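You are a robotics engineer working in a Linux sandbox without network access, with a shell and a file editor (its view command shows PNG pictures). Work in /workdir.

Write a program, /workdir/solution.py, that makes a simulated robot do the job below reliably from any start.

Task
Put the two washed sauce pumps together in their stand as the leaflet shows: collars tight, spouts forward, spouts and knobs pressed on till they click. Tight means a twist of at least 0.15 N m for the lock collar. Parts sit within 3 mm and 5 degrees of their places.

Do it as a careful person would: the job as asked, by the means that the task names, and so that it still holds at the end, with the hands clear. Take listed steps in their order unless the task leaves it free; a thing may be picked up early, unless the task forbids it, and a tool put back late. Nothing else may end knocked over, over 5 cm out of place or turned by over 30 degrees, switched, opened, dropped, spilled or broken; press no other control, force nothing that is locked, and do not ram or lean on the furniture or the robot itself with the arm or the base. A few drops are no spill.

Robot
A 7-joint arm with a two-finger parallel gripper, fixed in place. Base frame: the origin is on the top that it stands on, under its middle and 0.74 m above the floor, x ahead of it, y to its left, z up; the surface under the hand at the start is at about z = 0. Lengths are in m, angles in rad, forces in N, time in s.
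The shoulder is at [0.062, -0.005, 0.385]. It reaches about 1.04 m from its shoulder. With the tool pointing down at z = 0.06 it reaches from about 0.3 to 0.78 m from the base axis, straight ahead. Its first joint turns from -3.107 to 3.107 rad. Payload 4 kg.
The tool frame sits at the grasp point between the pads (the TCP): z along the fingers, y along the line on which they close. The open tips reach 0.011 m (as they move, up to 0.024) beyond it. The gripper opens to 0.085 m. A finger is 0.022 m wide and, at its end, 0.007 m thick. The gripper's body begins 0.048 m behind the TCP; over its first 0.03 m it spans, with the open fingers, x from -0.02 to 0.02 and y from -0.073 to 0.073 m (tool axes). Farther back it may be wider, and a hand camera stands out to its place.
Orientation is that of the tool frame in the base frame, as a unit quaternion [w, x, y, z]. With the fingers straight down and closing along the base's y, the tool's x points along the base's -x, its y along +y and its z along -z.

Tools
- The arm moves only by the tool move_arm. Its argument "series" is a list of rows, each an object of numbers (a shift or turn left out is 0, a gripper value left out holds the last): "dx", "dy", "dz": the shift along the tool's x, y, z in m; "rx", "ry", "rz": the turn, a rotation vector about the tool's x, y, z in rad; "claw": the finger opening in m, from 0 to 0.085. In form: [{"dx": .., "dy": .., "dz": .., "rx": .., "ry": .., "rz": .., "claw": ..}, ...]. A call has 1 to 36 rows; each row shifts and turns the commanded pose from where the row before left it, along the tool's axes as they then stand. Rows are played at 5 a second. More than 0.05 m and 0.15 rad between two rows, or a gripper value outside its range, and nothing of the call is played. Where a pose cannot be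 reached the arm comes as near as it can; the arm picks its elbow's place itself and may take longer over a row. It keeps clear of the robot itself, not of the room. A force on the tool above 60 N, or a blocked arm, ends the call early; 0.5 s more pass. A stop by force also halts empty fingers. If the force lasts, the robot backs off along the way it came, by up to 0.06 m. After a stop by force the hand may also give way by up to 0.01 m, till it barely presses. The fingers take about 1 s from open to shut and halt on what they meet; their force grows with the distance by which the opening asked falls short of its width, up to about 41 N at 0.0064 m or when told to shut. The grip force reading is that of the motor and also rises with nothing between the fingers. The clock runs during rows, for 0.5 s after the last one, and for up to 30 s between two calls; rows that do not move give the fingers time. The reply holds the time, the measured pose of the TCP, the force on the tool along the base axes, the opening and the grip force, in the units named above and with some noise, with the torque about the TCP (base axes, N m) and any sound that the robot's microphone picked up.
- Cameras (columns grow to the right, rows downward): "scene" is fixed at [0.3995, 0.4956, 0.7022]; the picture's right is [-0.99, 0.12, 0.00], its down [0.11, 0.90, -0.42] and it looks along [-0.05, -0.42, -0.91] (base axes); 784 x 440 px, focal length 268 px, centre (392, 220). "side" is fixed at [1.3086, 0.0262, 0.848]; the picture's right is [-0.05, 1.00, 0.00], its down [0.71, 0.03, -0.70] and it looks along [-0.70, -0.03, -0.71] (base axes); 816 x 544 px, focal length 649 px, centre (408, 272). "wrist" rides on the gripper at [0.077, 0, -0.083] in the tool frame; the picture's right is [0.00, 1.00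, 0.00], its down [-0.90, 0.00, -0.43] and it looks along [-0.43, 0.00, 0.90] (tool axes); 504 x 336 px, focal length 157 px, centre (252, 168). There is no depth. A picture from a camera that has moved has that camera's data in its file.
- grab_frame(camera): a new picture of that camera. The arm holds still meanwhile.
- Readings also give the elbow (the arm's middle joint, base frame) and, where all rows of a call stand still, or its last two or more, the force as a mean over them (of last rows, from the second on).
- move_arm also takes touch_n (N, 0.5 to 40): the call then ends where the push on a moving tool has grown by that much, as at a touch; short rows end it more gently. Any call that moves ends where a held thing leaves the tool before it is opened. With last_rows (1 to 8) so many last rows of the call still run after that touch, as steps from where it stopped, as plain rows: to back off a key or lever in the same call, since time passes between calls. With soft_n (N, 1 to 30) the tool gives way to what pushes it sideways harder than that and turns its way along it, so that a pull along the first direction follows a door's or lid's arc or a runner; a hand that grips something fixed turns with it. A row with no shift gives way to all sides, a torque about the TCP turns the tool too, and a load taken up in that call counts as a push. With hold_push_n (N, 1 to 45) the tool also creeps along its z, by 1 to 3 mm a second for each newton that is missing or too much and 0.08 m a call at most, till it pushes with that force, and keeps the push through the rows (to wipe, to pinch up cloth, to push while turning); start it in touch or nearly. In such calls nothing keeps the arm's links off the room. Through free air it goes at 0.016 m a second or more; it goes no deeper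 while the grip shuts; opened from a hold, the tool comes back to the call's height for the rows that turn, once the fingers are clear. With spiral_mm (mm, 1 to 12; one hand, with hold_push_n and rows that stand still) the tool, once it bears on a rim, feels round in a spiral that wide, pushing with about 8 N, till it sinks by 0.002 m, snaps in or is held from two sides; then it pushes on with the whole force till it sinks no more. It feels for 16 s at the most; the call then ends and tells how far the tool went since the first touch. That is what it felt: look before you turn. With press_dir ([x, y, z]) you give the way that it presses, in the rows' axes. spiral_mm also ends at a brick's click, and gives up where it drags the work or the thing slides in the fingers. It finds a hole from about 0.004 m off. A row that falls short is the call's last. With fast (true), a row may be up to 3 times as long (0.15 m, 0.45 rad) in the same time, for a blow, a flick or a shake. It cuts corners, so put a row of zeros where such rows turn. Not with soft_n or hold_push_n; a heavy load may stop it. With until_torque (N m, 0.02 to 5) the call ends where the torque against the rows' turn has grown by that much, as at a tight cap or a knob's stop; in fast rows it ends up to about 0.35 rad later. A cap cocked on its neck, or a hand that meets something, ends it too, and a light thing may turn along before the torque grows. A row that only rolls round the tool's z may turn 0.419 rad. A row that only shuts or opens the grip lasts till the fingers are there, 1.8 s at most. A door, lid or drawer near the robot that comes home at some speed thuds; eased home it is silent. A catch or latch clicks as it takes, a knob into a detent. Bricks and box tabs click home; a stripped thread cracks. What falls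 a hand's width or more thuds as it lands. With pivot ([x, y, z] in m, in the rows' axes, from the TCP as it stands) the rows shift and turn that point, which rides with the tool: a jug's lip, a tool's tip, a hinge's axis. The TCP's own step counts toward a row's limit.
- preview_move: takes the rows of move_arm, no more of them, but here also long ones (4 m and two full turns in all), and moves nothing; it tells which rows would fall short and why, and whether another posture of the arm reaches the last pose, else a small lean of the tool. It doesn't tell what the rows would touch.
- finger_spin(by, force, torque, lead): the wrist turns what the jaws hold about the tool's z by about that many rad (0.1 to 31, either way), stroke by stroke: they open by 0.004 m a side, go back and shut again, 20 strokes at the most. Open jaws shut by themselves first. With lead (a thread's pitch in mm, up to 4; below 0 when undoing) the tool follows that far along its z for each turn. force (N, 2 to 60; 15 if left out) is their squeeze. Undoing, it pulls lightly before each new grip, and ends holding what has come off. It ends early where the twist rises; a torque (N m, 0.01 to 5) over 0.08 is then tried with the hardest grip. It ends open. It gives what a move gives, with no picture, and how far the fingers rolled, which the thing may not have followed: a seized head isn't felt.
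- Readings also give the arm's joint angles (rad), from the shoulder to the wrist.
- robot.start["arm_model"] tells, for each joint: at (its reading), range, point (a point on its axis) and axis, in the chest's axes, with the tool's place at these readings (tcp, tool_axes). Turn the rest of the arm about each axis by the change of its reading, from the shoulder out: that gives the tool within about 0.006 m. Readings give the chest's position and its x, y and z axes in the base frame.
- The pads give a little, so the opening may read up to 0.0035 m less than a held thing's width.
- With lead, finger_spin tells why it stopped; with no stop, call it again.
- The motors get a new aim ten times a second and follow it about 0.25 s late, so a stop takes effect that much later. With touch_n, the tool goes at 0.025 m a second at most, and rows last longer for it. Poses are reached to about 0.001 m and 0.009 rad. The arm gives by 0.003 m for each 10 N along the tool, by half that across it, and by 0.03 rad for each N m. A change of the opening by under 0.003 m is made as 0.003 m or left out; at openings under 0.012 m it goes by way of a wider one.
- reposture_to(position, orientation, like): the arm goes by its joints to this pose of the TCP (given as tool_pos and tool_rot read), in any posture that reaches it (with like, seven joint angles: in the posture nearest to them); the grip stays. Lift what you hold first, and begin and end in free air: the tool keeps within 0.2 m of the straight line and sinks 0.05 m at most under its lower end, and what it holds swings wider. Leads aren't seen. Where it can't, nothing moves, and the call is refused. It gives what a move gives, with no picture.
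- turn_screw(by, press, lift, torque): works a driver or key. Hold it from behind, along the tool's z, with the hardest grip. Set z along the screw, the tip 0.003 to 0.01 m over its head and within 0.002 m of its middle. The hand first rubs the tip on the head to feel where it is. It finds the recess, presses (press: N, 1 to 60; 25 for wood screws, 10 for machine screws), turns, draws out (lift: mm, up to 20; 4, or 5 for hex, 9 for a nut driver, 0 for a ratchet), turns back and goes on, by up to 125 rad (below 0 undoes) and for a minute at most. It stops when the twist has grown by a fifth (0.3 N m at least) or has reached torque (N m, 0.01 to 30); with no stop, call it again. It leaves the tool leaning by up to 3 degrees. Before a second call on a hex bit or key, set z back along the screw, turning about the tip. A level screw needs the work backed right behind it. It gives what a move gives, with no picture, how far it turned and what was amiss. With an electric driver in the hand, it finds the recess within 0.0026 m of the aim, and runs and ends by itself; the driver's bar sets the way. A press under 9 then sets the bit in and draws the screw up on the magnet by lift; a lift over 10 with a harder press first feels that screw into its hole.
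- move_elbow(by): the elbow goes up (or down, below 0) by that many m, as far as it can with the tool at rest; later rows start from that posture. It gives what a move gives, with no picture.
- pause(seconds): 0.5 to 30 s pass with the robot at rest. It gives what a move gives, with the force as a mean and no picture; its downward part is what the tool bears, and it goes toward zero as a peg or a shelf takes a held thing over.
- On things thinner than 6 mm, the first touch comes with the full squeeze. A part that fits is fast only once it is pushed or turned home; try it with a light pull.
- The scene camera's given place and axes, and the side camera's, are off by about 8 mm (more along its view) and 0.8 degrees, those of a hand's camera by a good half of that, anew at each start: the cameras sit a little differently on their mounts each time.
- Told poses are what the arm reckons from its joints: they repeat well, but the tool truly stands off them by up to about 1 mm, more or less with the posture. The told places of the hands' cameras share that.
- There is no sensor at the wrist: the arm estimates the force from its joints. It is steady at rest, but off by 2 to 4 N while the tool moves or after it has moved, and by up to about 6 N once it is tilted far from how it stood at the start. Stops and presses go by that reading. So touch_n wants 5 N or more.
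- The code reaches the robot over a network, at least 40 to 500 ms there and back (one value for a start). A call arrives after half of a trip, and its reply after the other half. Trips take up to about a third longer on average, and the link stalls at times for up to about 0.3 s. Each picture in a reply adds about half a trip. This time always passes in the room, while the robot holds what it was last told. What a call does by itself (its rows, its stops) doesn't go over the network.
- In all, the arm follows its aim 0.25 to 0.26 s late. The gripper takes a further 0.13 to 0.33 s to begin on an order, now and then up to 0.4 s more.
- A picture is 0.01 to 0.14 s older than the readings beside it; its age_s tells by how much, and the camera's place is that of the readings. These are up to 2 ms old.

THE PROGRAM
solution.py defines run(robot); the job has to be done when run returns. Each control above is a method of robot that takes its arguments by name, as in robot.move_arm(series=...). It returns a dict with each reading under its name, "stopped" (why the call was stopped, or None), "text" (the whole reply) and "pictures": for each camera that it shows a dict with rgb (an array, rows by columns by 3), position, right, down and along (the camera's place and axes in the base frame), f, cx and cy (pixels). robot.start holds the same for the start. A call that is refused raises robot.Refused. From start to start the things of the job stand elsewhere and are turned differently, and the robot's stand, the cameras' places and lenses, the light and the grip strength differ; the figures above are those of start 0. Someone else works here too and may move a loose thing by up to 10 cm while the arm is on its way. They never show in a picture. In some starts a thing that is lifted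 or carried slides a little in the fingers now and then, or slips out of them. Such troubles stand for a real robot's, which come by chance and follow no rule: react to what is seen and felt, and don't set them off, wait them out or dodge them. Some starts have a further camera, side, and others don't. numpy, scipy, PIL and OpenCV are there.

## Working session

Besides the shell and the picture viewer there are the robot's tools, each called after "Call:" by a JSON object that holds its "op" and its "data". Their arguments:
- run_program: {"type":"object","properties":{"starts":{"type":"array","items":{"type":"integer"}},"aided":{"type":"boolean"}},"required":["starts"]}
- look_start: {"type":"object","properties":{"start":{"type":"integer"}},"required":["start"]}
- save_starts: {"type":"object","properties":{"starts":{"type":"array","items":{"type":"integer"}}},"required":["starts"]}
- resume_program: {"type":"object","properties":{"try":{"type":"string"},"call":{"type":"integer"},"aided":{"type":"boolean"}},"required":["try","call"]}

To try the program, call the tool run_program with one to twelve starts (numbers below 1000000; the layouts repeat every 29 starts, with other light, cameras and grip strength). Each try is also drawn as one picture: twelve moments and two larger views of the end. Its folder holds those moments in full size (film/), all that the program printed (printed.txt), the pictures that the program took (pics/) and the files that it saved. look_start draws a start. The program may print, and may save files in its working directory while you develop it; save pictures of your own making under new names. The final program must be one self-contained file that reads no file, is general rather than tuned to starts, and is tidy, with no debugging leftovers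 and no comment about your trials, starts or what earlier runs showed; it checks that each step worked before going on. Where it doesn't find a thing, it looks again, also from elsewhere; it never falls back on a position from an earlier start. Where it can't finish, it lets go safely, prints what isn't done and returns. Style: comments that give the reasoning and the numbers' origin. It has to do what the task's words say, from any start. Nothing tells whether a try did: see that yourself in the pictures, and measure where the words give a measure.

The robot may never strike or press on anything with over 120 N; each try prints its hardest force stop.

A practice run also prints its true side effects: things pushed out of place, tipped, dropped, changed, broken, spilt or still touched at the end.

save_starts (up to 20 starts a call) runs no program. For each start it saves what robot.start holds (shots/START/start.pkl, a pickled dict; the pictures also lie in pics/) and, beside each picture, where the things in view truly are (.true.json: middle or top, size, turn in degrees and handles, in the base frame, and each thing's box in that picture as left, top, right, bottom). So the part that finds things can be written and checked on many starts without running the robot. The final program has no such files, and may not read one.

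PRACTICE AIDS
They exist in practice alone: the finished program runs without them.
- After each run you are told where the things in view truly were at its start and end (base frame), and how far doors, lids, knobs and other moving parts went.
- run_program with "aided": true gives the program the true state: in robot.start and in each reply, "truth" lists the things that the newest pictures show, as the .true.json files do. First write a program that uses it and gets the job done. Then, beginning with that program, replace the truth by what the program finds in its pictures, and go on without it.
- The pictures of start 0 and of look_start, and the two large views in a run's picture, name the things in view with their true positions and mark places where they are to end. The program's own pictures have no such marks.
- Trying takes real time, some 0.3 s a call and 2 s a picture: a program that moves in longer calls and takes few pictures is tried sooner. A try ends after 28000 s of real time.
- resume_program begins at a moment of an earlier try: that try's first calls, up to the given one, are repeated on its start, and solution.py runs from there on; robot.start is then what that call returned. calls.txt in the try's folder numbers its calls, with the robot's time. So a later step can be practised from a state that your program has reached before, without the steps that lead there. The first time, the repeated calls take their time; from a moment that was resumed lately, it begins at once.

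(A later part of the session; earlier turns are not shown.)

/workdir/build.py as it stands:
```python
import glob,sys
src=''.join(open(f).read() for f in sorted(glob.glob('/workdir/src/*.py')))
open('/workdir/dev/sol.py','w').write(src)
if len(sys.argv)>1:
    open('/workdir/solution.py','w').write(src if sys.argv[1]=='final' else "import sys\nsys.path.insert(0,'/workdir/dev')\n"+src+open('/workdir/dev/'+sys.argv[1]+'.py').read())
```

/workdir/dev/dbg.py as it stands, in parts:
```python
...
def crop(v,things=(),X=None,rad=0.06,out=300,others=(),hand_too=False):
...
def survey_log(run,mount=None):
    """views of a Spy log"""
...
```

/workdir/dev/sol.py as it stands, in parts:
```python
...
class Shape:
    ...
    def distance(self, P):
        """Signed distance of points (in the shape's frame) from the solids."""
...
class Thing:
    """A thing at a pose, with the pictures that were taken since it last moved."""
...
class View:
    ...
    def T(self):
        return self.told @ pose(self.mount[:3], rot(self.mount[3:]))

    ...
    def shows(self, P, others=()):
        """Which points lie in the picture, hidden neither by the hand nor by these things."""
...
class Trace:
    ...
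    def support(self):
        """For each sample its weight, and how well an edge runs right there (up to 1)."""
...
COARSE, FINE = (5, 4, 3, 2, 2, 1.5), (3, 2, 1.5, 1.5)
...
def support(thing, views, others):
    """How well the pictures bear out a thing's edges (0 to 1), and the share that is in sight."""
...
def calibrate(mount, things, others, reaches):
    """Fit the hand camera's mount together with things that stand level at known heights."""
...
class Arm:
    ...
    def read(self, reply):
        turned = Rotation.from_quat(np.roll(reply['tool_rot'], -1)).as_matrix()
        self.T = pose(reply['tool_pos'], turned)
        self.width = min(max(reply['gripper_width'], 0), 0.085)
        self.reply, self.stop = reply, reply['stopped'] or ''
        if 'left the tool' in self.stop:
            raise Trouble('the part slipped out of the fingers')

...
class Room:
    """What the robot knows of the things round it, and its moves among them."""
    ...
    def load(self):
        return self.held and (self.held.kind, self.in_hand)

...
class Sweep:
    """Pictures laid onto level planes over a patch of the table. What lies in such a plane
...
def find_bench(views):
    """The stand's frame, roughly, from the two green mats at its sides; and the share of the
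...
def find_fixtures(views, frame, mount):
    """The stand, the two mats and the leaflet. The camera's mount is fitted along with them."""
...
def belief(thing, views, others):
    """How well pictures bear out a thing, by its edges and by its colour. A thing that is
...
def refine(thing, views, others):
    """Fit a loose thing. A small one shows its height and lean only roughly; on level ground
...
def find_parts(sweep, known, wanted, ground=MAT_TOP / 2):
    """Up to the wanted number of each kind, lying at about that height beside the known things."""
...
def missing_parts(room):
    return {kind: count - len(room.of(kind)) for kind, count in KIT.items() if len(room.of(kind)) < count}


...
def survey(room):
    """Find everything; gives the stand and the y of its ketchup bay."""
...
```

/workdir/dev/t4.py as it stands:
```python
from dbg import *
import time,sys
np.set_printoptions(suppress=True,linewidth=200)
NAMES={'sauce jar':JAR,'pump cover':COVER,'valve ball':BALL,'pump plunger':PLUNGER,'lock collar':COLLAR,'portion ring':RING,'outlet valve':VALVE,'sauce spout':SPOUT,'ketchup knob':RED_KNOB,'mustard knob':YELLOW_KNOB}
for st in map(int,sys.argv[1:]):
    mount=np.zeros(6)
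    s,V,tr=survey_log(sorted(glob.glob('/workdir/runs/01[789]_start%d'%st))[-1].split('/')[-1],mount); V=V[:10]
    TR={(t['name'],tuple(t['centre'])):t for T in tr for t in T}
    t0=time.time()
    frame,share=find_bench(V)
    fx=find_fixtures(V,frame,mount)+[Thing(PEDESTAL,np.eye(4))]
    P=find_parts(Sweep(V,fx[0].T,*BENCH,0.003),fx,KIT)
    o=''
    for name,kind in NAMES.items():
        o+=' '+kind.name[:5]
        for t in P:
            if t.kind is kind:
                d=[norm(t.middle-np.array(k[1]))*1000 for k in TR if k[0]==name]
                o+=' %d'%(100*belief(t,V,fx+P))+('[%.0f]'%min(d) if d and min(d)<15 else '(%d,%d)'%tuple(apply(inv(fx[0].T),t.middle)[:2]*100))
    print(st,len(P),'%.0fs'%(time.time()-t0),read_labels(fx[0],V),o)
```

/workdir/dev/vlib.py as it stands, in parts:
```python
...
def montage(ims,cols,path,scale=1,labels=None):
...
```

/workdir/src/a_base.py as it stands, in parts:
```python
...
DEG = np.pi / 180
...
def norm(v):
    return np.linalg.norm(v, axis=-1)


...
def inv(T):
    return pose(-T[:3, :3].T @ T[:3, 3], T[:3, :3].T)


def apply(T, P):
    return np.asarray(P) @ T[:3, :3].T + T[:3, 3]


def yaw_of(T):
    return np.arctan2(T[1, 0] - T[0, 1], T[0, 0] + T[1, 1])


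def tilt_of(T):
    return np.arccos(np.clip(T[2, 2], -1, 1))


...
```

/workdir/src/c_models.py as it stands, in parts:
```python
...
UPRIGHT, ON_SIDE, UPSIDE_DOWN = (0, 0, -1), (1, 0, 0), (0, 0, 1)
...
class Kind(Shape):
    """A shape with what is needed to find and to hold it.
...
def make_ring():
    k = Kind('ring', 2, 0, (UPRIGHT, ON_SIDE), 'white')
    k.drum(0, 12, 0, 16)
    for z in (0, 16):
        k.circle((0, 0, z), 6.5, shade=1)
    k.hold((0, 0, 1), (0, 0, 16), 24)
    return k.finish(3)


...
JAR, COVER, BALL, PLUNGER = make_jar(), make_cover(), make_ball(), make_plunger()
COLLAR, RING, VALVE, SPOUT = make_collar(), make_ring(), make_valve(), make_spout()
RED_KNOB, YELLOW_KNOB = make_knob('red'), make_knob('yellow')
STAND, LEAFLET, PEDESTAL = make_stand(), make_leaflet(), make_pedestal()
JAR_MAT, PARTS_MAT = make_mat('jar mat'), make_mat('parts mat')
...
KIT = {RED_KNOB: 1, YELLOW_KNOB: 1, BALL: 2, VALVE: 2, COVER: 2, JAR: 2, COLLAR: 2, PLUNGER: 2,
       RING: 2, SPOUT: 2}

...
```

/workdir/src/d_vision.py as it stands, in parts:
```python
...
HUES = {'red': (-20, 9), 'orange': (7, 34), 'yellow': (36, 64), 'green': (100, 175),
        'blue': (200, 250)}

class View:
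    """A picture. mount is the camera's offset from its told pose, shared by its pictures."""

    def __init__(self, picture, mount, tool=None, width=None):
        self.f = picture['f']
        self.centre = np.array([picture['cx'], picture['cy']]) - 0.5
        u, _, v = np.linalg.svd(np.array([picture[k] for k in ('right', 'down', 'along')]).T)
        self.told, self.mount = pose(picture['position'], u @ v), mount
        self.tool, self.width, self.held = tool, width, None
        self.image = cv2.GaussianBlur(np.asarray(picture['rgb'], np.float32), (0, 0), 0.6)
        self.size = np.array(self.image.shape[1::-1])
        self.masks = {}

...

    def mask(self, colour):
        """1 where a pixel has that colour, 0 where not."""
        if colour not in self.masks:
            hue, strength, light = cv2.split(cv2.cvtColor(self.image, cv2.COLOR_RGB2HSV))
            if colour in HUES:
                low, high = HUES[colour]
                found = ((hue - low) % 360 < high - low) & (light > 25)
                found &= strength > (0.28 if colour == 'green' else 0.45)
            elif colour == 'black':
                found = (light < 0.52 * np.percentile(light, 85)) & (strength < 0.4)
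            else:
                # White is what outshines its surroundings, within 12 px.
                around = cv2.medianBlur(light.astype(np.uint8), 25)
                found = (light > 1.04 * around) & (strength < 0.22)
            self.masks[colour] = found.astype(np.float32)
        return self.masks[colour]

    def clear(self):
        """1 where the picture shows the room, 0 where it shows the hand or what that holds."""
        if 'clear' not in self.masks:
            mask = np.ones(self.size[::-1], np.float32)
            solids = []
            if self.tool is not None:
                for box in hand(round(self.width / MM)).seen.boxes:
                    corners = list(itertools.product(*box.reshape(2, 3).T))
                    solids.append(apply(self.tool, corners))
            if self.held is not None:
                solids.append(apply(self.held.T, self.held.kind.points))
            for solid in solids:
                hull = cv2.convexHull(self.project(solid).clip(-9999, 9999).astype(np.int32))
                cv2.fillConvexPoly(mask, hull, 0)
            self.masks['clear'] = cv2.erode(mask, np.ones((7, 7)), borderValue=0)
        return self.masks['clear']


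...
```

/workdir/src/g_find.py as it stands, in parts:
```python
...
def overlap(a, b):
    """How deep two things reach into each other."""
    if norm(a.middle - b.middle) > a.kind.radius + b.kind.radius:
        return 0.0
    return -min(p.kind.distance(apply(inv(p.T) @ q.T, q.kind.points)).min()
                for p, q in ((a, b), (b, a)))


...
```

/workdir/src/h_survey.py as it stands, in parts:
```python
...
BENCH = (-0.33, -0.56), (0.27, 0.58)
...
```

View /tmp/a.png

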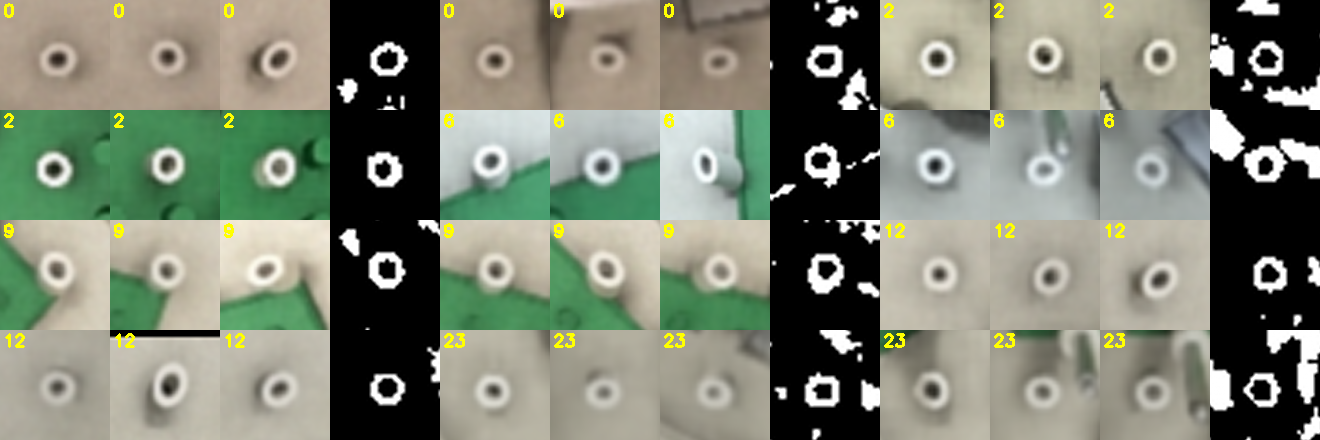

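```bash
cd /workdir && python3 - <<'E'
s=open('src/d_vision.py').read()
a=s.index('    def mask(self'); b=s.index('    def clear(self')
s=s[:a]+'''    def mask(self, colour):
        """1 where a pixel has that colour, 0 where not."""
        if colour not in self.masks:
            hue, strength, light = cv2.split(cv2.cvtColor(self.image, cv2.COLOR_RGB2HSV))
            if colour == 'black':
                found = (light < 0.52 * np.percentile(light, 85)) & (strength < 0.4)
            else:
                low, high = HUES[colour]
                found = ((hue - low) % 360 < high - low) & (light > 25)
                found &= strength > (0.28 if colour == 'green' else 0.42)
            self.masks[colour] = found.astype(np.float32)
        return self.masks[colour]

'''+s[b:]
s=s.replace("""        self.image = cv2.GaussianBlur(np.asarray(picture['rgb'], np.float32), (0, 0), 0.6)
""","""        self.image = balanced(cv2.GaussianBlur(np.asarray(picture['rgb'], np.float32), (0, 0), 0.6))
""")
s=s.replace("""class View:
""",'''def balanced(image):
    """Take out the colour cast: most of what is bright and pale (table, floor, leaflet) is grey."""
    pixels = image[::4, ::4].reshape(-1, 3)
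    light = pixels.max(1)
    pale = pixels[(light > np.percentile(light, 50)) & (pixels.min(1) > 0.6 * light)]
    if len(pale) < 50:
        return image
    grey = np.median(pale, 0)
    return np.minimum(image * (grey.mean() / grey), 255)


class View:
''')
open('src/d_vision.py','w').write(s)
s=open('src/c_models.py').read()
s=s.replace("k = Kind('ring', 2, 0, (UPRIGHT, ON_SIDE), 'white')","k = Kind('ring', 2, 0, (UPRIGHT, ON_SIDE))")
s=s.replace("       RING: 2, SPOUT: 2}","       SPOUT: 2, RING: 2}")
open('src/c_models.py','w').write(s)
s=open('src/g_find.py').read()
s=s.replace('''    if norm(a.middle - b.middle) > a.kind.radius + b.kind.radius:
        return 0.0
    return -min(p.kind.distance(apply(inv(p.T) @ q.T, q.kind.points)).min()
                for p, q in ((a, b), (b, a)))
''','''    apart = norm(a.middle - b.middle)
    if apart > a.kind.radius + b.kind.radius:
        return 0.0
    inside = [-p.kind.distance(apply(inv(p.T) @ q.T, q.kind.points)).min() for p, q in ((a, b), (b, a))]
    # Two that lie in the same place have no face within the other.
    return max(*inside, min(a.kind.radius, b.kind.radius) * 0.7 - apart)
''')
open('src/g_find.py','w').write(s)
E
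python3 build.py && cd dev && python3 t4.py 0 2 6 9 12 23
```

```text
0 18 17s -0.048799999999999996  jar 64[4] 62[5] cover 55[2] 53[3] ball 67[3] 61[4] plung 55[4] 49[4] colla 77[3] 76[3] ring 65[2] 56[2] valve 70[3] 60[3] spout 56[3] 52(-1,50) red k 75[3] yello 80(0,18)
2 18 16s -0.048799999999999996  jar 62[5] 60[4] cover 62[3] 60[3] ball 80[2] 76[3] plung 53[4] 53[5] colla 78[2] 76[2] ring 68[2] 62[3] valve 78[2] 74[3] spout 53(-14,45) 48[3] red k 80[2] yello 82(0,18)
6 18 17s -0.048799999999999996  jar 68[3] 60[2] cover 59[1] 53[1] ball 78[2] 75[2] plung 55[1] 54[4] colla 71[3] 68[2] ring 60[3] 56(-21,-51) valve 71[2] 64[1] spout 54[3] 51(10,43) red k 75[2] yello 81(-2,18)
9 18 17s -0.048799999999999996  jar 64[2] 56[4] cover 59[3] 55[3] ball 78[2] 69[2] plung 53[4] 49[3] colla 75[1] 74[2] ring 61[2] 60[2] valve 71[1] 70[2] spout 52(-9,33) 49[2] red k 78[1] yello 83(-3,19)
12 17 17s -0.048799999999999996  jar 66[4] 62[4] cover 56[4] 43[4] ball 71[2] 66[3] plung 50[5] 47[6] colla 74[5] 74[5] ring 61[3] 53[3] valve 64[3] 62[2] spout 53(-9,33) red k 73[2] yello 81(3,18)
23 18 18s -0.048799999999999996  jar 62[4] 62[3] cover 57[2] 48[1] ball 68[4] 71[4] plung 53[5] 50[5] colla 74[3] 73[3] ring 59[3] 54[3] valve 67[4] 65[4] spout 52[4] 49(-2,47) red k 74[3] yello 78(0,17)
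```

```bash
cd /workdir && sed -i 's/taken = np.uint8(foreign \& (kind.colour is not None))/taken = np.uint8(foreign \& (kind not in (JAR, COVER)))/' src/g_find.py && cat > dev/collect.py <<'E'

import pickle,time
class Spy:
    def __init__(s,r): s.r=r; s.log=[]; s.start=r.start; s.Refused=r.Refused
    def __getattr__(s,n):
        def f(**k):
            out=getattr(s.r,n)(**k); s.log.append((n,k,out)); return out
        return f
def run(robot):
    robot=Spy(robot); t0=time.time()
    room=Room(robot)
    try: survey(room)
    finally: pickle.dump((robot.start,robot.log),open('log.pkl','wb'))
    print('%.0f s'%(time.time()-t0),len(room.views),[k.name for k in missing_parts(room)])
E
python3 build.py collect
```

```text
(no output)
```

Call:
{"op": "run_program", "data": {"starts": [1,3,4,5,7,8,10,11], "aided": true}}

```text
start 1: the program ran to its end; ended at 68 s after 46 calls; force stops 0; side effects: none; picture: runs/018_start1/film.png
truly, at the start (base frame, m): sauce jar middle [0.784, -0.096, 0.062], turned -34.0 degrees; pump cover middle [0.797, -0.291, 0.055], turned -44.0 degrees; valve ball middle [0.25, 0.084, 0.009], turned -145.0 degrees; pump plunger middle [0.363, 0.048, 0.077], turned -45.0 degrees; portion ring middle [0.584, 0.188, 0.008], turned -121.0 degrees; outlet valve middle [0.458, 0.078, 0.011], turned -114.0 degrees; sauce jar middle [0.72, 0.016, 0.061], turned 46.0 degrees; pump cover middle [0.603, -0.167, 0.063], turned 128.0 degrees; valve ball middle [0.591, 0.096, 0.009], turned 178.0 degrees; pump plunger middle [0.321, 0.089, 0.077], turned -45.0 degrees; portion ring middle [0.171, 0.017, 0.008], turned 95.0 degrees; outlet valve middle [0.552, 0.259, 0.011], turned 14.0 degrees; lock collar middle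 [0.438, 0.193, 0.017], turned -176.0 degrees; ketchup knob middle [0.374, 0.248, 0.021], turned -39.0 degrees; sauce spout middle [0.448, 0.354, 0.013], turned 82.0 degrees; lock collar middle [0.364, 0.171, 0.017], turned -45.0 degrees
truly, at the end (base frame, m): sauce jar middle [0.784, -0.096, 0.062], turned -34.0 degrees; pump cover middle [0.797, -0.291, 0.055], turned -44.0 degrees; valve ball middle [0.25, 0.084, 0.009], turned -145.0 degrees; pump plunger middle [0.363, 0.048, 0.077], turned -45.0 degrees; portion ring middle [0.584, 0.188, 0.008], turned -121.0 degrees; outlet valve middle [0.458, 0.078, 0.011], turned -114.0 degrees; sauce jar middle [0.72, 0.016, 0.061], turned 46.0 degrees; pump cover middle [0.603, -0.167, 0.063], turned 128.0 degrees; valve ball middle [0.591, 0.096, 0.009], turned 178.0 degrees; pump plunger middle [0.321, 0.089, 0.077], turned -45.0 degrees; portion ring middle [0.171, 0.017, 0.008], turned 95.0 degrees; outlet valve middle [0.552, 0.259, 0.011], turned 14.0 degrees; lock collar middle [0.438, 0.193, 0.017], turned -176.0 degrees; ketchup knob middle [0.374, 0.248, 0.021], turned -39.0 degrees; sauce spout middle [0.448, 0.354, 0.013], turned 82.0 degrees; lock collar middle [0.364, 0.171, 0.017], turned -45.0 degrees
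100 s 15 []

start 3: the program ran to its end; ended at 95 s after 73 calls; force stops 0; side effects: none; picture: runs/018_start3/film.png
truly, at the start (base frame, m): sauce jar middle [0.839, -0.134, 0.062], turned -115.0 degrees; pump cover middle [0.731, -0.428, 0.029], turned 124.0 degrees; valve ball middle [0.635, 0.099, 0.009], turned 37.0 degrees; pump plunger middle [0.363, 0.048, 0.077], turned -45.0 degrees; portion ring middle [0.416, -0.011, 0.008], turned 86.0 degrees; outlet valve middle [0.639, 0.044, 0.011], turned 159.0 degrees; sauce jar middle [0.71, -0.016, 0.06], turned 138.0 degrees; pump cover middle [0.682, -0.221, 0.063], turned -70.0 degrees; valve ball middle [0.412, -0.073, 0.009], turned 21.0 degrees; pump plunger middle [0.321, 0.089, 0.077], turned -45.0 degrees; portion ring middle [0.583, 0.164, 0.008], turned 52.0 degrees; outlet valve middle [0.257, 0.161, 0.019], turned -45.0 degrees; lock collar middle [0.419, 0.217, 0.017], turned -45.0 degrees; ketchup knob middle [0.368, 0.269, 0.021], turned -45.0 degrees; sauce spout middle [0.284, 0.133, 0.04], turned 135.0 degrees; lock collar middle [0.364, 0.171, 0.017], turned -45.0 degrees
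truly, at the end (base frame, m): sauce jar middle [0.839, -0.134, 0.062], turned -115.0 degrees; pump cover middle [0.731, -0.428, 0.029], turned 124.0 degrees; valve ball middle [0.635, 0.099, 0.009], turned 37.0 degrees; pump plunger middle [0.363, 0.048, 0.077], turned -45.0 degrees; portion ring middle [0.416, -0.011, 0.008], turned 86.0 degrees; outlet valve middle [0.639, 0.044, 0.011], turned 159.0 degrees; sauce jar middle [0.71, -0.016, 0.06], turned 138.0 degrees; pump cover middle [0.682, -0.221, 0.063], turned -70.0 degrees; valve ball middle [0.412, -0.073, 0.009], turned 21.0 degrees; pump plunger middle [0.321, 0.089, 0.077], turned -45.0 degrees; portion ring middle [0.583, 0.164, 0.008], turned 52.0 degrees; outlet valve middle [0.257, 0.161, 0.019], turned -45.0 degrees; lock collar middle [0.419, 0.217, 0.017], turned -45.0 degrees; ketchup knob middle [0.368, 0.269, 0.021], turned -45.0 degrees; sauce spout middle [0.284, 0.133, 0.04], turned 135.0 degrees; lock collar middle [0.364, 0.171, 0.017], turned -45.0 degrees
130 s 24 []

start 4: the program ran to its end; ended at 130 s after 73 calls; force stops 0; side effects: none; picture: runs/018_start4/film.png
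truly, at the start (base frame, m): sauce jar middle [0.726, -0.152, 0.062], turned 34.0 degrees; pump cover middle [0.737, -0.382, 0.055], turned -35.0 degrees; pump plunger middle [0.327, 0.012, 0.077], turned -45.0 degrees; portion ring middle [0.544, 0.132, 0.008], turned 109.0 degrees; outlet valve middle [0.358, 0.338, 0.007], turned 45.0 degrees; sauce jar middle [0.67, -0.012, 0.059], turned 26.0 degrees; pump cover middle [0.576, -0.212, 0.063], turned 130.0 degrees; valve ball middle [0.463, 0.156, 0.017], turned -51.0 degrees; pump plunger middle [0.286, 0.054, 0.077], turned -45.0 degrees; portion ring middle [0.216, 0.132, 0.016], turned 111.0 degrees; outlet valve middle [0.563, 0.069, 0.011], turned 93.0 degrees; lock collar middle [0.384, 0.182, 0.017], turned -45.0 degrees; ketchup knob middle [0.295, 0.18, 0.021], turned -41.0 degrees; sauce spout middle [0.249, 0.098, 0.04], turned 135.0 degrees; lock collar middle [0.329, 0.135, 0.017], turned -45.0 degrees; mustard knob middle [0.384, 0.087, 0.021], turned -45.0 degrees
truly, at the end (base frame, m): sauce jar middle [0.726, -0.152, 0.062], turned 34.0 degrees; pump cover middle [0.737, -0.382, 0.055], turned -35.0 degrees; pump plunger middle [0.327, 0.012, 0.077], turned -45.0 degrees; portion ring middle [0.544, 0.132, 0.008], turned 109.0 degrees; outlet valve middle [0.358, 0.338, 0.007], turned 45.0 degrees; sauce jar middle [0.67, -0.012, 0.059], turned 26.0 degrees; pump cover middle [0.576, -0.212, 0.063], turned 130.0 degrees; valve ball middle [0.463, 0.156, 0.017], turned -51.0 degrees; pump plunger middle [0.286, 0.054, 0.077], turned -45.0 degrees; portion ring middle [0.216, 0.132, 0.016], turned 111.0 degrees; outlet valve middle [0.563, 0.069, 0.011], turned 93.0 degrees; lock collar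 middle [0.384, 0.182, 0.017], turned -45.0 degrees; ketchup knob middle [0.295, 0.18, 0.021], turned -41.0 degrees; sauce spout middle [0.249, 0.098, 0.04], turned 135.0 degrees; lock collar middle [0.329, 0.135, 0.017], turned -45.0 degrees; mustard knob middle [0.384, 0.087, 0.021], turned -45.0 degrees
145 s 24 []

start 5: the program ran to its end; ended at 65 s after 46 calls; force stops 0; side effects: none; picture: runs/018_start5/film.png
truly, at the start (base frame, m): sauce jar middle [0.859, -0.194, 0.062], turned 135.0 degrees; pump cover middle [0.803, -0.085, 0.063], turned -61.0 degrees; valve ball middle [0.339, 0.022, 0.017], turned -41.0 degrees; pump plunger middle [0.398, 0.012, 0.077], turned -45.0 degrees; portion ring middle [0.592, 0.232, 0.008], turned 151.0 degrees; outlet valve middle [0.163, 0.08, 0.011], turned 121.0 degrees; sauce jar middle [0.725, 0.021, 0.054], turned 18.0 degrees; pump cover middle [0.917, -0.323, 0.055], turned -40.0 degrees; valve ball middle [0.537, 0.089, 0.009], turned -7.0 degrees; pump plunger middle [0.356, 0.054, 0.077], turned -45.0 degrees; portion ring middle [0.478, 0.331, 0.008], turned 178.0 degrees; outlet valve middle [0.621, 0.059, 0.011], turned -70.0 degrees; lock collar middle [0.455, 0.182, 0.017], turned -45.0 degrees; ketchup knob middle [0.403, 0.234, 0.021], turned -45.0 degrees; sauce spout middle [0.649, 0.112, 0.013], turned -140.0 degrees; lock collar middle [0.374, 0.166, 0.017], turned 41.0 degrees
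truly, at the end (base frame, m): sauce jar middle [0.859, -0.194, 0.062], turned 135.0 degrees; pump cover middle [0.803, -0.085, 0.063], turned -61.0 degrees; valve ball middle [0.339, 0.022, 0.017], turned -41.0 degrees; pump plunger middle [0.398, 0.012, 0.077], turned -45.0 degrees; portion ring middle [0.592, 0.232, 0.008], turned 151.0 degrees; outlet valve middle [0.163, 0.08, 0.011], turned 121.0 degrees; sauce jar middle [0.725, 0.021, 0.054], turned 18.0 degrees; pump cover middle [0.917, -0.323, 0.055], turned -40.0 degrees; valve ball middle [0.537, 0.089, 0.009], turned -7.0 degrees; pump plunger middle [0.356, 0.054, 0.077], turned -45.0 degrees; portion ring middle [0.478, 0.331, 0.008], turned 178.0 degrees; outlet valve middle [0.621, 0.059, 0.011], turned -70.0 degrees; lock collar middle [0.455, 0.182, 0.017], turned -45.0 degrees; ketchup knob middle [0.403, 0.234, 0.021], turned -45.0 degrees; sauce spout middle [0.649, 0.112, 0.013], turned -140.0 degrees; lock collar middle [0.374, 0.166, 0.017], turned 41.0 degrees
111 s 15 []

start 7: the program ran to its end; ended at 79 s after 46 calls; force stops 0; side effects: none; picture: runs/018_start7/film.png
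truly, at the start (base frame, m): sauce jar middle [0.851, -0.244, 0.059], turned -26.0 degrees; pump cover middle [0.617, -0.419, 0.055], turned -165.0 degrees; valve ball middle [0.492, 0.308, 0.009], turned -160.0 degrees; pump plunger middle [0.363, 0.047, 0.077], turned -45.0 degrees; portion ring middle [0.508, 0.252, 0.016], turned -159.0 degrees; outlet valve middle [0.464, -0.1, 0.011], turned -169.0 degrees; sauce jar middle [0.652, 0.104, 0.054], turned -152.0 degrees; pump cover middle [0.637, -0.165, 0.063], turned 130.0 degrees; valve ball middle [0.156, 0.223, 0.009], turned 90.0 degrees; pump plunger middle [0.321, 0.089, 0.077], turned -45.0 degrees; portion ring middle [0.196, 0.254, 0.008], turned 52.0 degrees; outlet valve middle [0.419, -0.052, 0.011], turned -167.0 degrees; lock collar middle [0.419, 0.217, 0.017], turned -45.0 degrees; ketchup knob middle [0.368, 0.269, 0.021], turned -45.0 degrees; sauce spout middle [0.293, 0.361, 0.013], turned 75.0 degrees; lock collar middle [0.364, 0.17, 0.017], turned -45.0 degrees
truly, at the end (base frame, m): sauce jar middle [0.851, -0.244, 0.059], turned -26.0 degrees; pump cover middle [0.617, -0.419, 0.055], turned -165.0 degrees; valve ball middle [0.492, 0.308, 0.009], turned -160.0 degrees; pump plunger middle [0.363, 0.047, 0.077], turned -45.0 degrees; portion ring middle [0.508, 0.252, 0.016], turned -159.0 degrees; outlet valve middle [0.464, -0.1, 0.011], turned -169.0 degrees; sauce jar middle [0.652, 0.104, 0.054], turned -152.0 degrees; pump cover middle [0.637, -0.165, 0.063], turned 130.0 degrees; valve ball middle [0.156, 0.223, 0.009], turned 90.0 degrees; pump plunger middle [0.321, 0.089, 0.077], turned -45.0 degrees; portion ring middle [0.196, 0.254, 0.008], turned 52.0 degrees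; outlet valve middle [0.419, -0.052, 0.011], turned -167.0 degrees; lock collar middle [0.419, 0.217, 0.017], turned -45.0 degrees; ketchup knob middle [0.368, 0.269, 0.021], turned -45.0 degrees; sauce spout middle [0.293, 0.361, 0.013], turned 75.0 degrees; lock collar middle [0.364, 0.17, 0.017], turned -45.0 degrees
113 s 15 []

start 8: the program ran to its end; ended at 70 s after 46 calls; force stops 0; side effects: none; picture: runs/018_start8/film.png
truly, at the start (base frame, m): sauce jar middle [0.402, -0.386, 0.062], turned -33.0 degrees; pump cover middle [0.083, -0.208, 0.025], turned 8.0 degrees; valve ball middle [0.634, -0.113, 0.009], turned 54.0 degrees; pump plunger middle [0.542, 0.132, 0.077], turned -135.0 degrees; portion ring middle [0.567, -0.169, 0.008], turned -148.0 degrees; outlet valve middle [0.645, 0.297, 0.019], turned -153.0 degrees; sauce jar middle [0.493, -0.237, 0.059], turned 137.0 degrees; pump cover middle [0.393, -0.187, 0.063], turned 55.0 degrees; valve ball middle [0.909, 0.113, 0.009], turned 173.0 degrees; pump plunger middle [0.584, 0.174, 0.077], turned -135.0 degrees; portion ring middle [0.453, 0.094, 0.008], turned 31.0 degrees; outlet valve middle [0.871, 0.13, 0.011], turned 162.0 degrees; lock collar middle [0.663, 0.04, 0.017], turned -64.0 degrees; ketchup knob middle [0.764, 0.127, 0.021], turned -135.0 degrees; sauce spout middle [0.723, 0.277, 0.013], turned 124.0 degrees; lock collar middle [0.665, 0.131, 0.017], turned -135.0 degrees
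truly, at the end (base frame, m): sauce jar middle [0.402, -0.386, 0.062], turned -33.0 degrees; pump cover middle [0.083, -0.208, 0.025], turned 8.0 degrees; valve ball middle [0.634, -0.113, 0.009], turned 54.0 degrees; pump plunger middle [0.542, 0.132, 0.077], turned -135.0 degrees; portion ring middle [0.567, -0.169, 0.008], turned -148.0 degrees; outlet valve middle [0.645, 0.297, 0.019], turned -153.0 degrees; sauce jar middle [0.493, -0.237, 0.059], turned 137.0 degrees; pump cover middle [0.393, -0.187, 0.063], turned 55.0 degrees; valve ball middle [0.909, 0.113, 0.009], turned 173.0 degrees; pump plunger middle [0.584, 0.174, 0.077], turned -135.0 degrees; portion ring middle [0.453, 0.094, 0.008], turned 31.0 degrees; outlet valve middle [0.871, 0.13, 0.011], turned 162.0 degrees; lock collar middle [0.663, 0.04, 0.017], turned -64.0 degrees; ketchup knob middle [0.764, 0.127, 0.021], turned -135.0 degrees; sauce spout middle [0.723, 0.277, 0.013], turned 124.0 degrees; lock collar middle [0.665, 0.131, 0.017], turned -135.0 degrees
102 s 15 []

start 10: the program ran to its end; ended at 84 s after 46 calls; force stops 0; side effects: none; picture: runs/018_start10/film.png
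truly, at the start (base frame, m): sauce jar middle [0.615, 0.139, 0.054], turned -62.0 degrees; pump cover middle [0.887, -0.127, 0.063], turned -76.0 degrees; valve ball middle [0.24, 0.285, 0.009], turned 148.0 degrees; pump plunger middle [0.363, 0.048, 0.077], turned -45.0 degrees; portion ring middle [0.306, 0.41, 0.008], turned 104.0 degrees; outlet valve middle [0.504, 0.298, 0.011], turned -107.0 degrees; sauce jar middle [0.815, -0.247, 0.061], turned 42.0 degrees; pump cover middle [0.714, -0.36, 0.055], turned -68.0 degrees; valve ball middle [0.56, 0.254, 0.009], turned -33.0 degrees; pump plunger middle [0.321, 0.089, 0.077], turned -45.0 degrees; portion ring middle [0.332, -0.015, 0.012], turned -37.0 degrees; outlet valve middle [0.593, 0.223, 0.011], turned 73.0 degrees; lock collar middle [0.419, 0.217, 0.017], turned -45.0 degrees; ketchup knob middle [0.368, 0.269, 0.021], turned -45.0 degrees; sauce spout middle [0.284, 0.133, 0.04], turned 135.0 degrees; lock collar middle [0.364, 0.171, 0.017], turned -45.0 degrees
truly, at the end (base frame, m): sauce jar middle [0.615, 0.139, 0.054], turned -62.0 degrees; pump cover middle [0.887, -0.127, 0.063], turned -76.0 degrees; valve ball middle [0.24, 0.285, 0.009], turned 148.0 degrees; pump plunger middle [0.363, 0.048, 0.077], turned -45.0 degrees; portion ring middle [0.306, 0.41, 0.008], turned 104.0 degrees; outlet valve middle [0.504, 0.298, 0.011], turned -107.0 degrees; sauce jar middle [0.815, -0.247, 0.061], turned 42.0 degrees; pump cover middle [0.714, -0.36, 0.055], turned -68.0 degrees; valve ball middle [0.56, 0.254, 0.009], turned -33.0 degrees; pump plunger middle [0.321, 0.089, 0.077], turned -45.0 degrees; portion ring middle [0.332, -0.015, 0.012], turned -37.0 degrees; outlet valve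 middle [0.593, 0.223, 0.011], turned 73.0 degrees; lock collar middle [0.419, 0.217, 0.017], turned -45.0 degrees; ketchup knob middle [0.368, 0.269, 0.021], turned -45.0 degrees; sauce spout middle [0.284, 0.133, 0.04], turned 135.0 degrees; lock collar middle [0.364, 0.171, 0.017], turned -45.0 degrees
122 s 15 []

start 11: the program ran to its end; ended at 97 s after 76 calls; force stops 0; side effects: none; picture: runs/018_start11/film.png
truly, at the start (base frame, m): sauce jar middle [0.715, -0.4, 0.054], turned -51.0 degrees; pump cover middle [0.718, -0.265, 0.063], turned 135.0 degrees; valve ball middle [0.142, 0.136, 0.009], turned -59.0 degrees; pump plunger middle [0.363, 0.048, 0.077], turned -45.0 degrees; portion ring middle [0.391, -0.036, 0.008], turned 81.0 degrees; outlet valve middle [0.66, 0.105, 0.011], turned 53.0 degrees; sauce jar middle [0.705, -0.078, 0.062], turned -101.0 degrees; pump cover middle [0.904, -0.152, 0.063], turned -52.0 degrees; valve ball middle [0.318, 0.324, 0.009], turned -67.0 degrees; pump plunger middle [0.321, 0.089, 0.077], turned -45.0 degrees; portion ring middle [0.609, 0.192, 0.008], turned -117.0 degrees; outlet valve middle [0.305, 0.405, 0.011], turned -24.0 degrees; lock collar middle [0.419, 0.217, 0.017], turned -45.0 degrees; ketchup knob middle [0.368, 0.269, 0.021], turned -45.0 degrees; sauce spout middle [0.256, 0.214, 0.018], turned 159.0 degrees; lock collar middle [0.364, 0.171, 0.017], turned -45.0 degrees
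truly, at the end (base frame, m): sauce jar middle [0.715, -0.4, 0.054], turned -51.0 degrees; pump cover middle [0.718, -0.265, 0.063], turned 135.0 degrees; valve ball middle [0.142, 0.136, 0.009], turned -59.0 degrees; pump plunger middle [0.363, 0.048, 0.077], turned -45.0 degrees; portion ring middle [0.391, -0.036, 0.008], turned 81.0 degrees; outlet valve middle [0.66, 0.105, 0.011], turned 53.0 degrees; sauce jar middle [0.705, -0.078, 0.062], turned -101.0 degrees; pump cover middle [0.904, -0.152, 0.063], turned -52.0 degrees; valve ball middle [0.318, 0.324, 0.009], turned -67.0 degrees; pump plunger middle [0.321, 0.089, 0.077], turned -45.0 degrees; portion ring middle [0.609, 0.192, 0.008], turned -117.0 degrees; outlet valve middle [0.305, 0.405, 0.011], turned -24.0 degrees; lock collar middle [0.419, 0.217, 0.017], turned -45.0 degrees; ketchup knob middle [0.368, 0.269, 0.021], turned -45.0 degrees; sauce spout middle [0.256, 0.214, 0.018], turned 159.0 degrees; lock collar middle [0.364, 0.171, 0.017], turned -45.0 degrees
132 s 25 []
```

```bash
cd /workdir
cd dev && cat > t6.py <<'E'
from dbg import *
import time,sys,os
np.set_printoptions(suppress=True,linewidth=200)
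NAMES={'sauce jar':JAR,'pump cover':COVER,'valve ball':BALL,'pump plunger':PLUNGER,'lock collar':COLLAR,'portion ring':RING,'outlet valve':VALVE,'sauce spout':SPOUT,'ketchup knob':RED_KNOB,'mustard knob':YELLOW_KNOB}
SC={}
for st in map(int,sys.argv[2:]):
    mount=np.zeros(6)
    s,A,tr=survey_log(sorted(glob.glob('/workdir/runs/01[789]_start%d'%st))[-1].split('/')[-1],mount); V=A[:10]
    TR={(t['name'],tuple(t['centre'])):t for T in tr for t in T}
    frame,share=find_bench(V)
    fx=find_fixtures(V,frame,mount)+[Thing(PEDESTAL,np.eye(4))]
    P=find_parts(Sweep(V,fx[0].T,*BENCH,0.003),fx,KIT); m0=mount.copy(); n0=[k.name for k in KIT if sum(t.kind is k for t in P)<KIT[k]]
    level=fx[:3]+[t for t in P if t.kind in (COLLAR,RING) and tilt_of(t.T)<DEG]
    for t in level: t.views=A[:15]
    calibrate(mount,level,fx+P,COARSE+(1.5,1.5))
    if len(A)>15: P+=find_parts(Sweep(A[15:],fx[0].T,*BENCH,0.003),fx+P,{k:KIT[k]-sum(t.kind is k for t in P) for k in KIT if k.name in n0})
    E=[];o=''
    for t in P:
        refine(t,A,fx+P); b=belief(t,A,fx+P)
        name=[n for n in NAMES if NAMES[n] is t.kind][0]
        d=[(t.middle-np.array(k[1]))*1000 for k in TR if k[0]==name]
        d=min(d,key=norm) if d else None
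        if d is not None and norm(d)<15: E.append(d)
        if b<0.47 or tilt_of(t.T)>15*DEG or t.kind.name in n0 or ((d is None or norm(d)>4) and t.kind not in (SPOUT,YELLOW_KNOB)): o+=' | %s %d %s down %s'%(t.kind.name,100*b,None if d is None or norm(d)>15 else np.round(d),np.round(-t.T[2,:3],2))
    print(st,len(P),n0,'dm',np.round((mount-m0)[:3]*1000,1),'yaw %.1f'%(yaw_of(fx[0].T)/DEG),'err',np.round(np.median(E,0),1),np.round(np.std(E,0),1),o)
    SC[st]=[(t.kind.name,t.T) for t in fx+P]
pickle.dump(SC,open(sys.argv[1],'wb'))
E
(OMP_NUM_THREADS=1 python3 t6.py /tmp/s1.pkl 1 3 4 5 7 8 10 > /tmp/o1 2>&1 &  OMP_NUM_THREADS=1 python3 t6.py /tmp/s2.pkl 11 0 2 6 9 12 23 > /tmp/o2 2>&1; wait); cat /tmp/o1 /tmp/o2; python3 -c "
import pickle;pickle.dump({**pickle.load(open('/tmp/s1.pkl','rb')),**pickle.load(open('/tmp/s2.pkl','rb'))},open('scenes.pkl','wb'))"
```

```text
1 18 [] dm [ 3.1 -1.4 -0.7] yaw 45.0 err [ 1.9 -0.3 -0.8] [0.5 0.5 1.2]  | plunger 51 [ 2. -0. -4.] down [ 0.  0. -1.] | spout 47 None down [ 0.03 -0.96  0.29] | spout 43 [ 2.  0. -0.] down [ 0.02 -0.98  0.21]
3 18 ['spout'] dm [-1.6 -1.3 -2.1] yaw 45.0 err [ 1.1 -2.2 -1.1] [0.6 0.4 1. ]  | cover 45 [ 3. -3. -0.] down [ 0.09  0.98 -0.19] | spout 53 [ 1. -3. -2.] down [-0.01 -0.   -1.  ] | ring 0 None down [ 0.  0. -1.] | spout 51 None down [-0.09 -0.96  0.28]
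4 18 ['ball'] dm [ 2.4 -0.3  0.2] yaw 45.0 err [ 1.4  0.5 -1.2] [0.8 0.5 1. ]  | ball 67 [ 2.  1. -1.] down [-0. -0. -1.] | valve 59 [ 4. -1. -1.] down [ 0.95  0.   -0.3 ] | jar 56 [ 0.  0. -3.] down [1.   0.   0.01] | spout 47 None down [ 0.07 -0.97  0.25] | ball 65 [ 1.  0. -1.] down [-0. -0. -1.]
5 18 [] dm [ 0.5 -1.4 -1. ] yaw 45.1 err [ 1.2  1.3 -0.6] [0.6 0.4 1. ]  | spout 55 [ 0.  2. -2.] down [ 0.02 -0.96  0.29] | spout 51 None down [-0.01 -0.96  0.26]
7 18 [] dm [-0.9 -0.2 -1.5] yaw 44.9 err [-1.3 -0.8 -1.1] [0.5 0.5 1. ]  | collar 67 [-1. -1. -1.] down [0. 0. 1.] | spout 55 [-1. -0. -3.] down [ 0.03 -0.96  0.28]
8 18 [] dm [ 1.8 -1.6 -0.8] yaw -44.9 err [-0.7  0.5 -0.8] [0.5 0.7 1.3]  | cover 49 [ 1. -1. -5.] down [-0.02  1.   -0.06] | spout 57 [-1.  0.  0.] down [-0.01 -0.96  0.28] | spout 55 None down [ 0.05 -0.96  0.28]
10 18 [] dm [ 3.4 -1.6 -1.7] yaw 45.0 err [-0.2  1.2 -0.8] [0.5 0.6 1. ]  | jar 65 [-0. -0.  0.] down [ 0.99 -0.01 -0.15] | spout 52 None down [ 0.04 -0.96  0.26] | ring 47 [-1.  1. -0.] down [ 1. -0.  0.]
11 18 ['spout'] dm [-1.3  0.3 -1.9] yaw 45.2 err [ 0.7  1.5 -1.2] [0.7 0.6 0.8]  | collar 67 [ 1.  1. -1.] down [0. 0. 1.] | spout 52 [ 0.  0. -2.] down [-0.19 -0.95  0.26] | spout 53 None down [ 0.05 -0.95  0.32]
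0 18 [] dm [-0.   0.2 -0.6] yaw -45.2 err [-2.5 -0.5 -0.1] [0.6 0.5 1. ]  | jar 62 [-4.  1. -1.] down [ 1.   -0.01 -0.03] | spout 49 None down [ 0.1  -0.98  0.18]
2 18 [] dm [ 0.2 -1.  -0.3] yaw -0.1 err [-0.   1.9 -1. ] [0.6 0.6 1.6]  | jar 62 [ 1.  1. -5.] down [-0.05 -0.12 -0.99] | jar 59 [ 1.  1. -5.] down [ 0.98  0.19 -0.  ] | plunger 53 [-0.  2. -4.] down [ 0. -0. -1.] | spout 54 None down [-0.06 -0.96  0.26] | spout 48 [-1.  0. -2.] down [-0.02 -0.97  0.23]
6 18 [] dm [ 0.4 -0.7 -0.2] yaw 45.0 err [-0.5 -1.3 -1.1] [0.4 0.9 0.9]  | valve 65 [-1. -1. -1.] down [ 1. -0. -0.] | spout 52 None down [-0.05 -0.97  0.23] | ring 60 [-0. -3. -1.] down [ 0.56 -0.   -0.83]
9 18 [] dm [ 0.3 -0.2 -0.3] yaw 45.1 err [ 0.8  1.5 -0.6] [0.9 0.6 1. ]  | spout 50 [ 1. -1.  2.] down [-0.12 -0.93  0.36] | ring 61 [-0.  1. -1.] down [ 0.52 -0.   -0.85] | ring 60 [ 0.  2. -1.] down [ 0.42  0.   -0.91]
12 18 [] dm [ 1.   0.1 -0.4] yaw 44.9 err [ 1.4 -1.8 -1.1] [0.5 0.8 1.7]  | valve 63 [ 1. -2. -1.] down [ 1.  0. -0.] | cover 56 [ 2. -2. -3.] down [-0.02 -0.   -1.  ] | cover 43 [ 1. -4.  0.] down [ 0.04 -0.99 -0.17] | collar 74 [ 2. -1. -4.] down [ 0.08 -0.   -1.  ] | plunger 50 [ 2. -1. -5.] down [ 0.01  0.   -1.  ] | plunger 47 [ 1. -1. -5.] down [ 0. -0. -1.] | spout 43 [ 2. -1. -2.] down [-0.04 -0.97  0.26]
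23 18 [] dm [ 1.9 -0.7 -0.3] yaw -90.0 err [-1.7  2.  -0.1] [0.8 0.6 1.3]  | jar 62 [-1.  3.  1.] down [ 1.   -0.01 -0.03] | plunger 54 [-2.  2. -3.] down [ 0.01  0.   -1.  ] | plunger 51 [-2.  2. -4.] down [ 0. -0. -1.] | spout 53 [-2.  2.  2.] down [-0.11 -0.95  0.31] | spout 51 None down [ 0.14 -0.95  0.27]
```

```bash
cd /workdir/dev && cat >> dbg.py <<'E'
KINDS={k.name:k for k in list(KIT)+[STAND,LEAFLET,PEDESTAL,JAR_MAT,PARTS_MAT]}
def scene(st):
    return [Thing(KINDS[n],T) for n,T in pickle.load(open('/workdir/dev/scenes.pkl','rb'))[st]]
np.set_printoptions(suppress=True,linewidth=200)
E
cat > t7.py <<'E'
from dbg import *
ims=[];lab=[]
for st,kinds in ((3,(RING,SPOUT,COVER)),(4,(BALL,VALVE)),(11,(SPOUT,)),(8,(COVER,))):
    mount=np.zeros(6)
    s,A,tr=survey_log('018_start%d'%st,mount); S=scene(st)
    for t in S[:3]: t.views=A
    calibrate(mount,S[:3],S,(8,6,4,3,2,1.5))
    for t in S:
        if t.kind in kinds:
            X=t.middle; print(st,t.kind.name,np.round(apply(inv(S[0].T),X),3),np.round(support(t,A[:10],S),2),np.round(support(t,A[10:],S),2))
            vs=sorted([v for v in A if v.shows(X[None],S[3:4]).all()],key=lambda v:norm(v.T[:3,3]-X))[:2]
            for v in vs: ims.append(crop(v,[t],X,max(0.04,t.kind.radius*1.2),170,S)); lab.append(st)
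montage(ims,8,'/tmp/a.png',1,lab)
E
python3 t7.py
```

```text
3 cover [-0.059 -0.25   0.062] [0.59 1.  ] [0.59 0.99]
3 cover [-0.17  -0.433  0.029] [0.45 1.  ] [0.46 1.  ]
3 spout [-0.091  0.282  0.038] [0.53 0.86] [0.53 0.95]
3 ring [0.143 0.093 0.007] [0.65 1.  ] [0.62 1.  ]
3 ring [-0.031 -0.315  0.016] [0. 0.] [0. 0.]
3 spout [-0.023  0.45   0.014] [0.5 1. ] [0.52 1.  ]
4 ball [0.103 0.172 0.016] [0.47 1.  ] [0.5 1. ]
4 valve [0.158 0.372 0.006] [0.43 1.  ] [0.46 1.  ]
4 valve [0.112 0.041 0.011] [0.56 1.  ] [0.52 1.  ]
4 ball [ 0.138 -0.009  0.008] [0.57 1.  ] [0.63 1.  ]
11 spout [-0.054  0.36   0.016] [0.49 1.  ] [0.54 1.  ]
11 spout [-0.287  0.236  0.01 ] [0.53 0.97] [0.56 0.97]
8 cover [ 0.024 -0.165  0.062] [0.6 1. ] [0.5  0.68]
8 cover [-0.179 -0.398  0.02 ] [0.5 1. ] [0. 0.]
```

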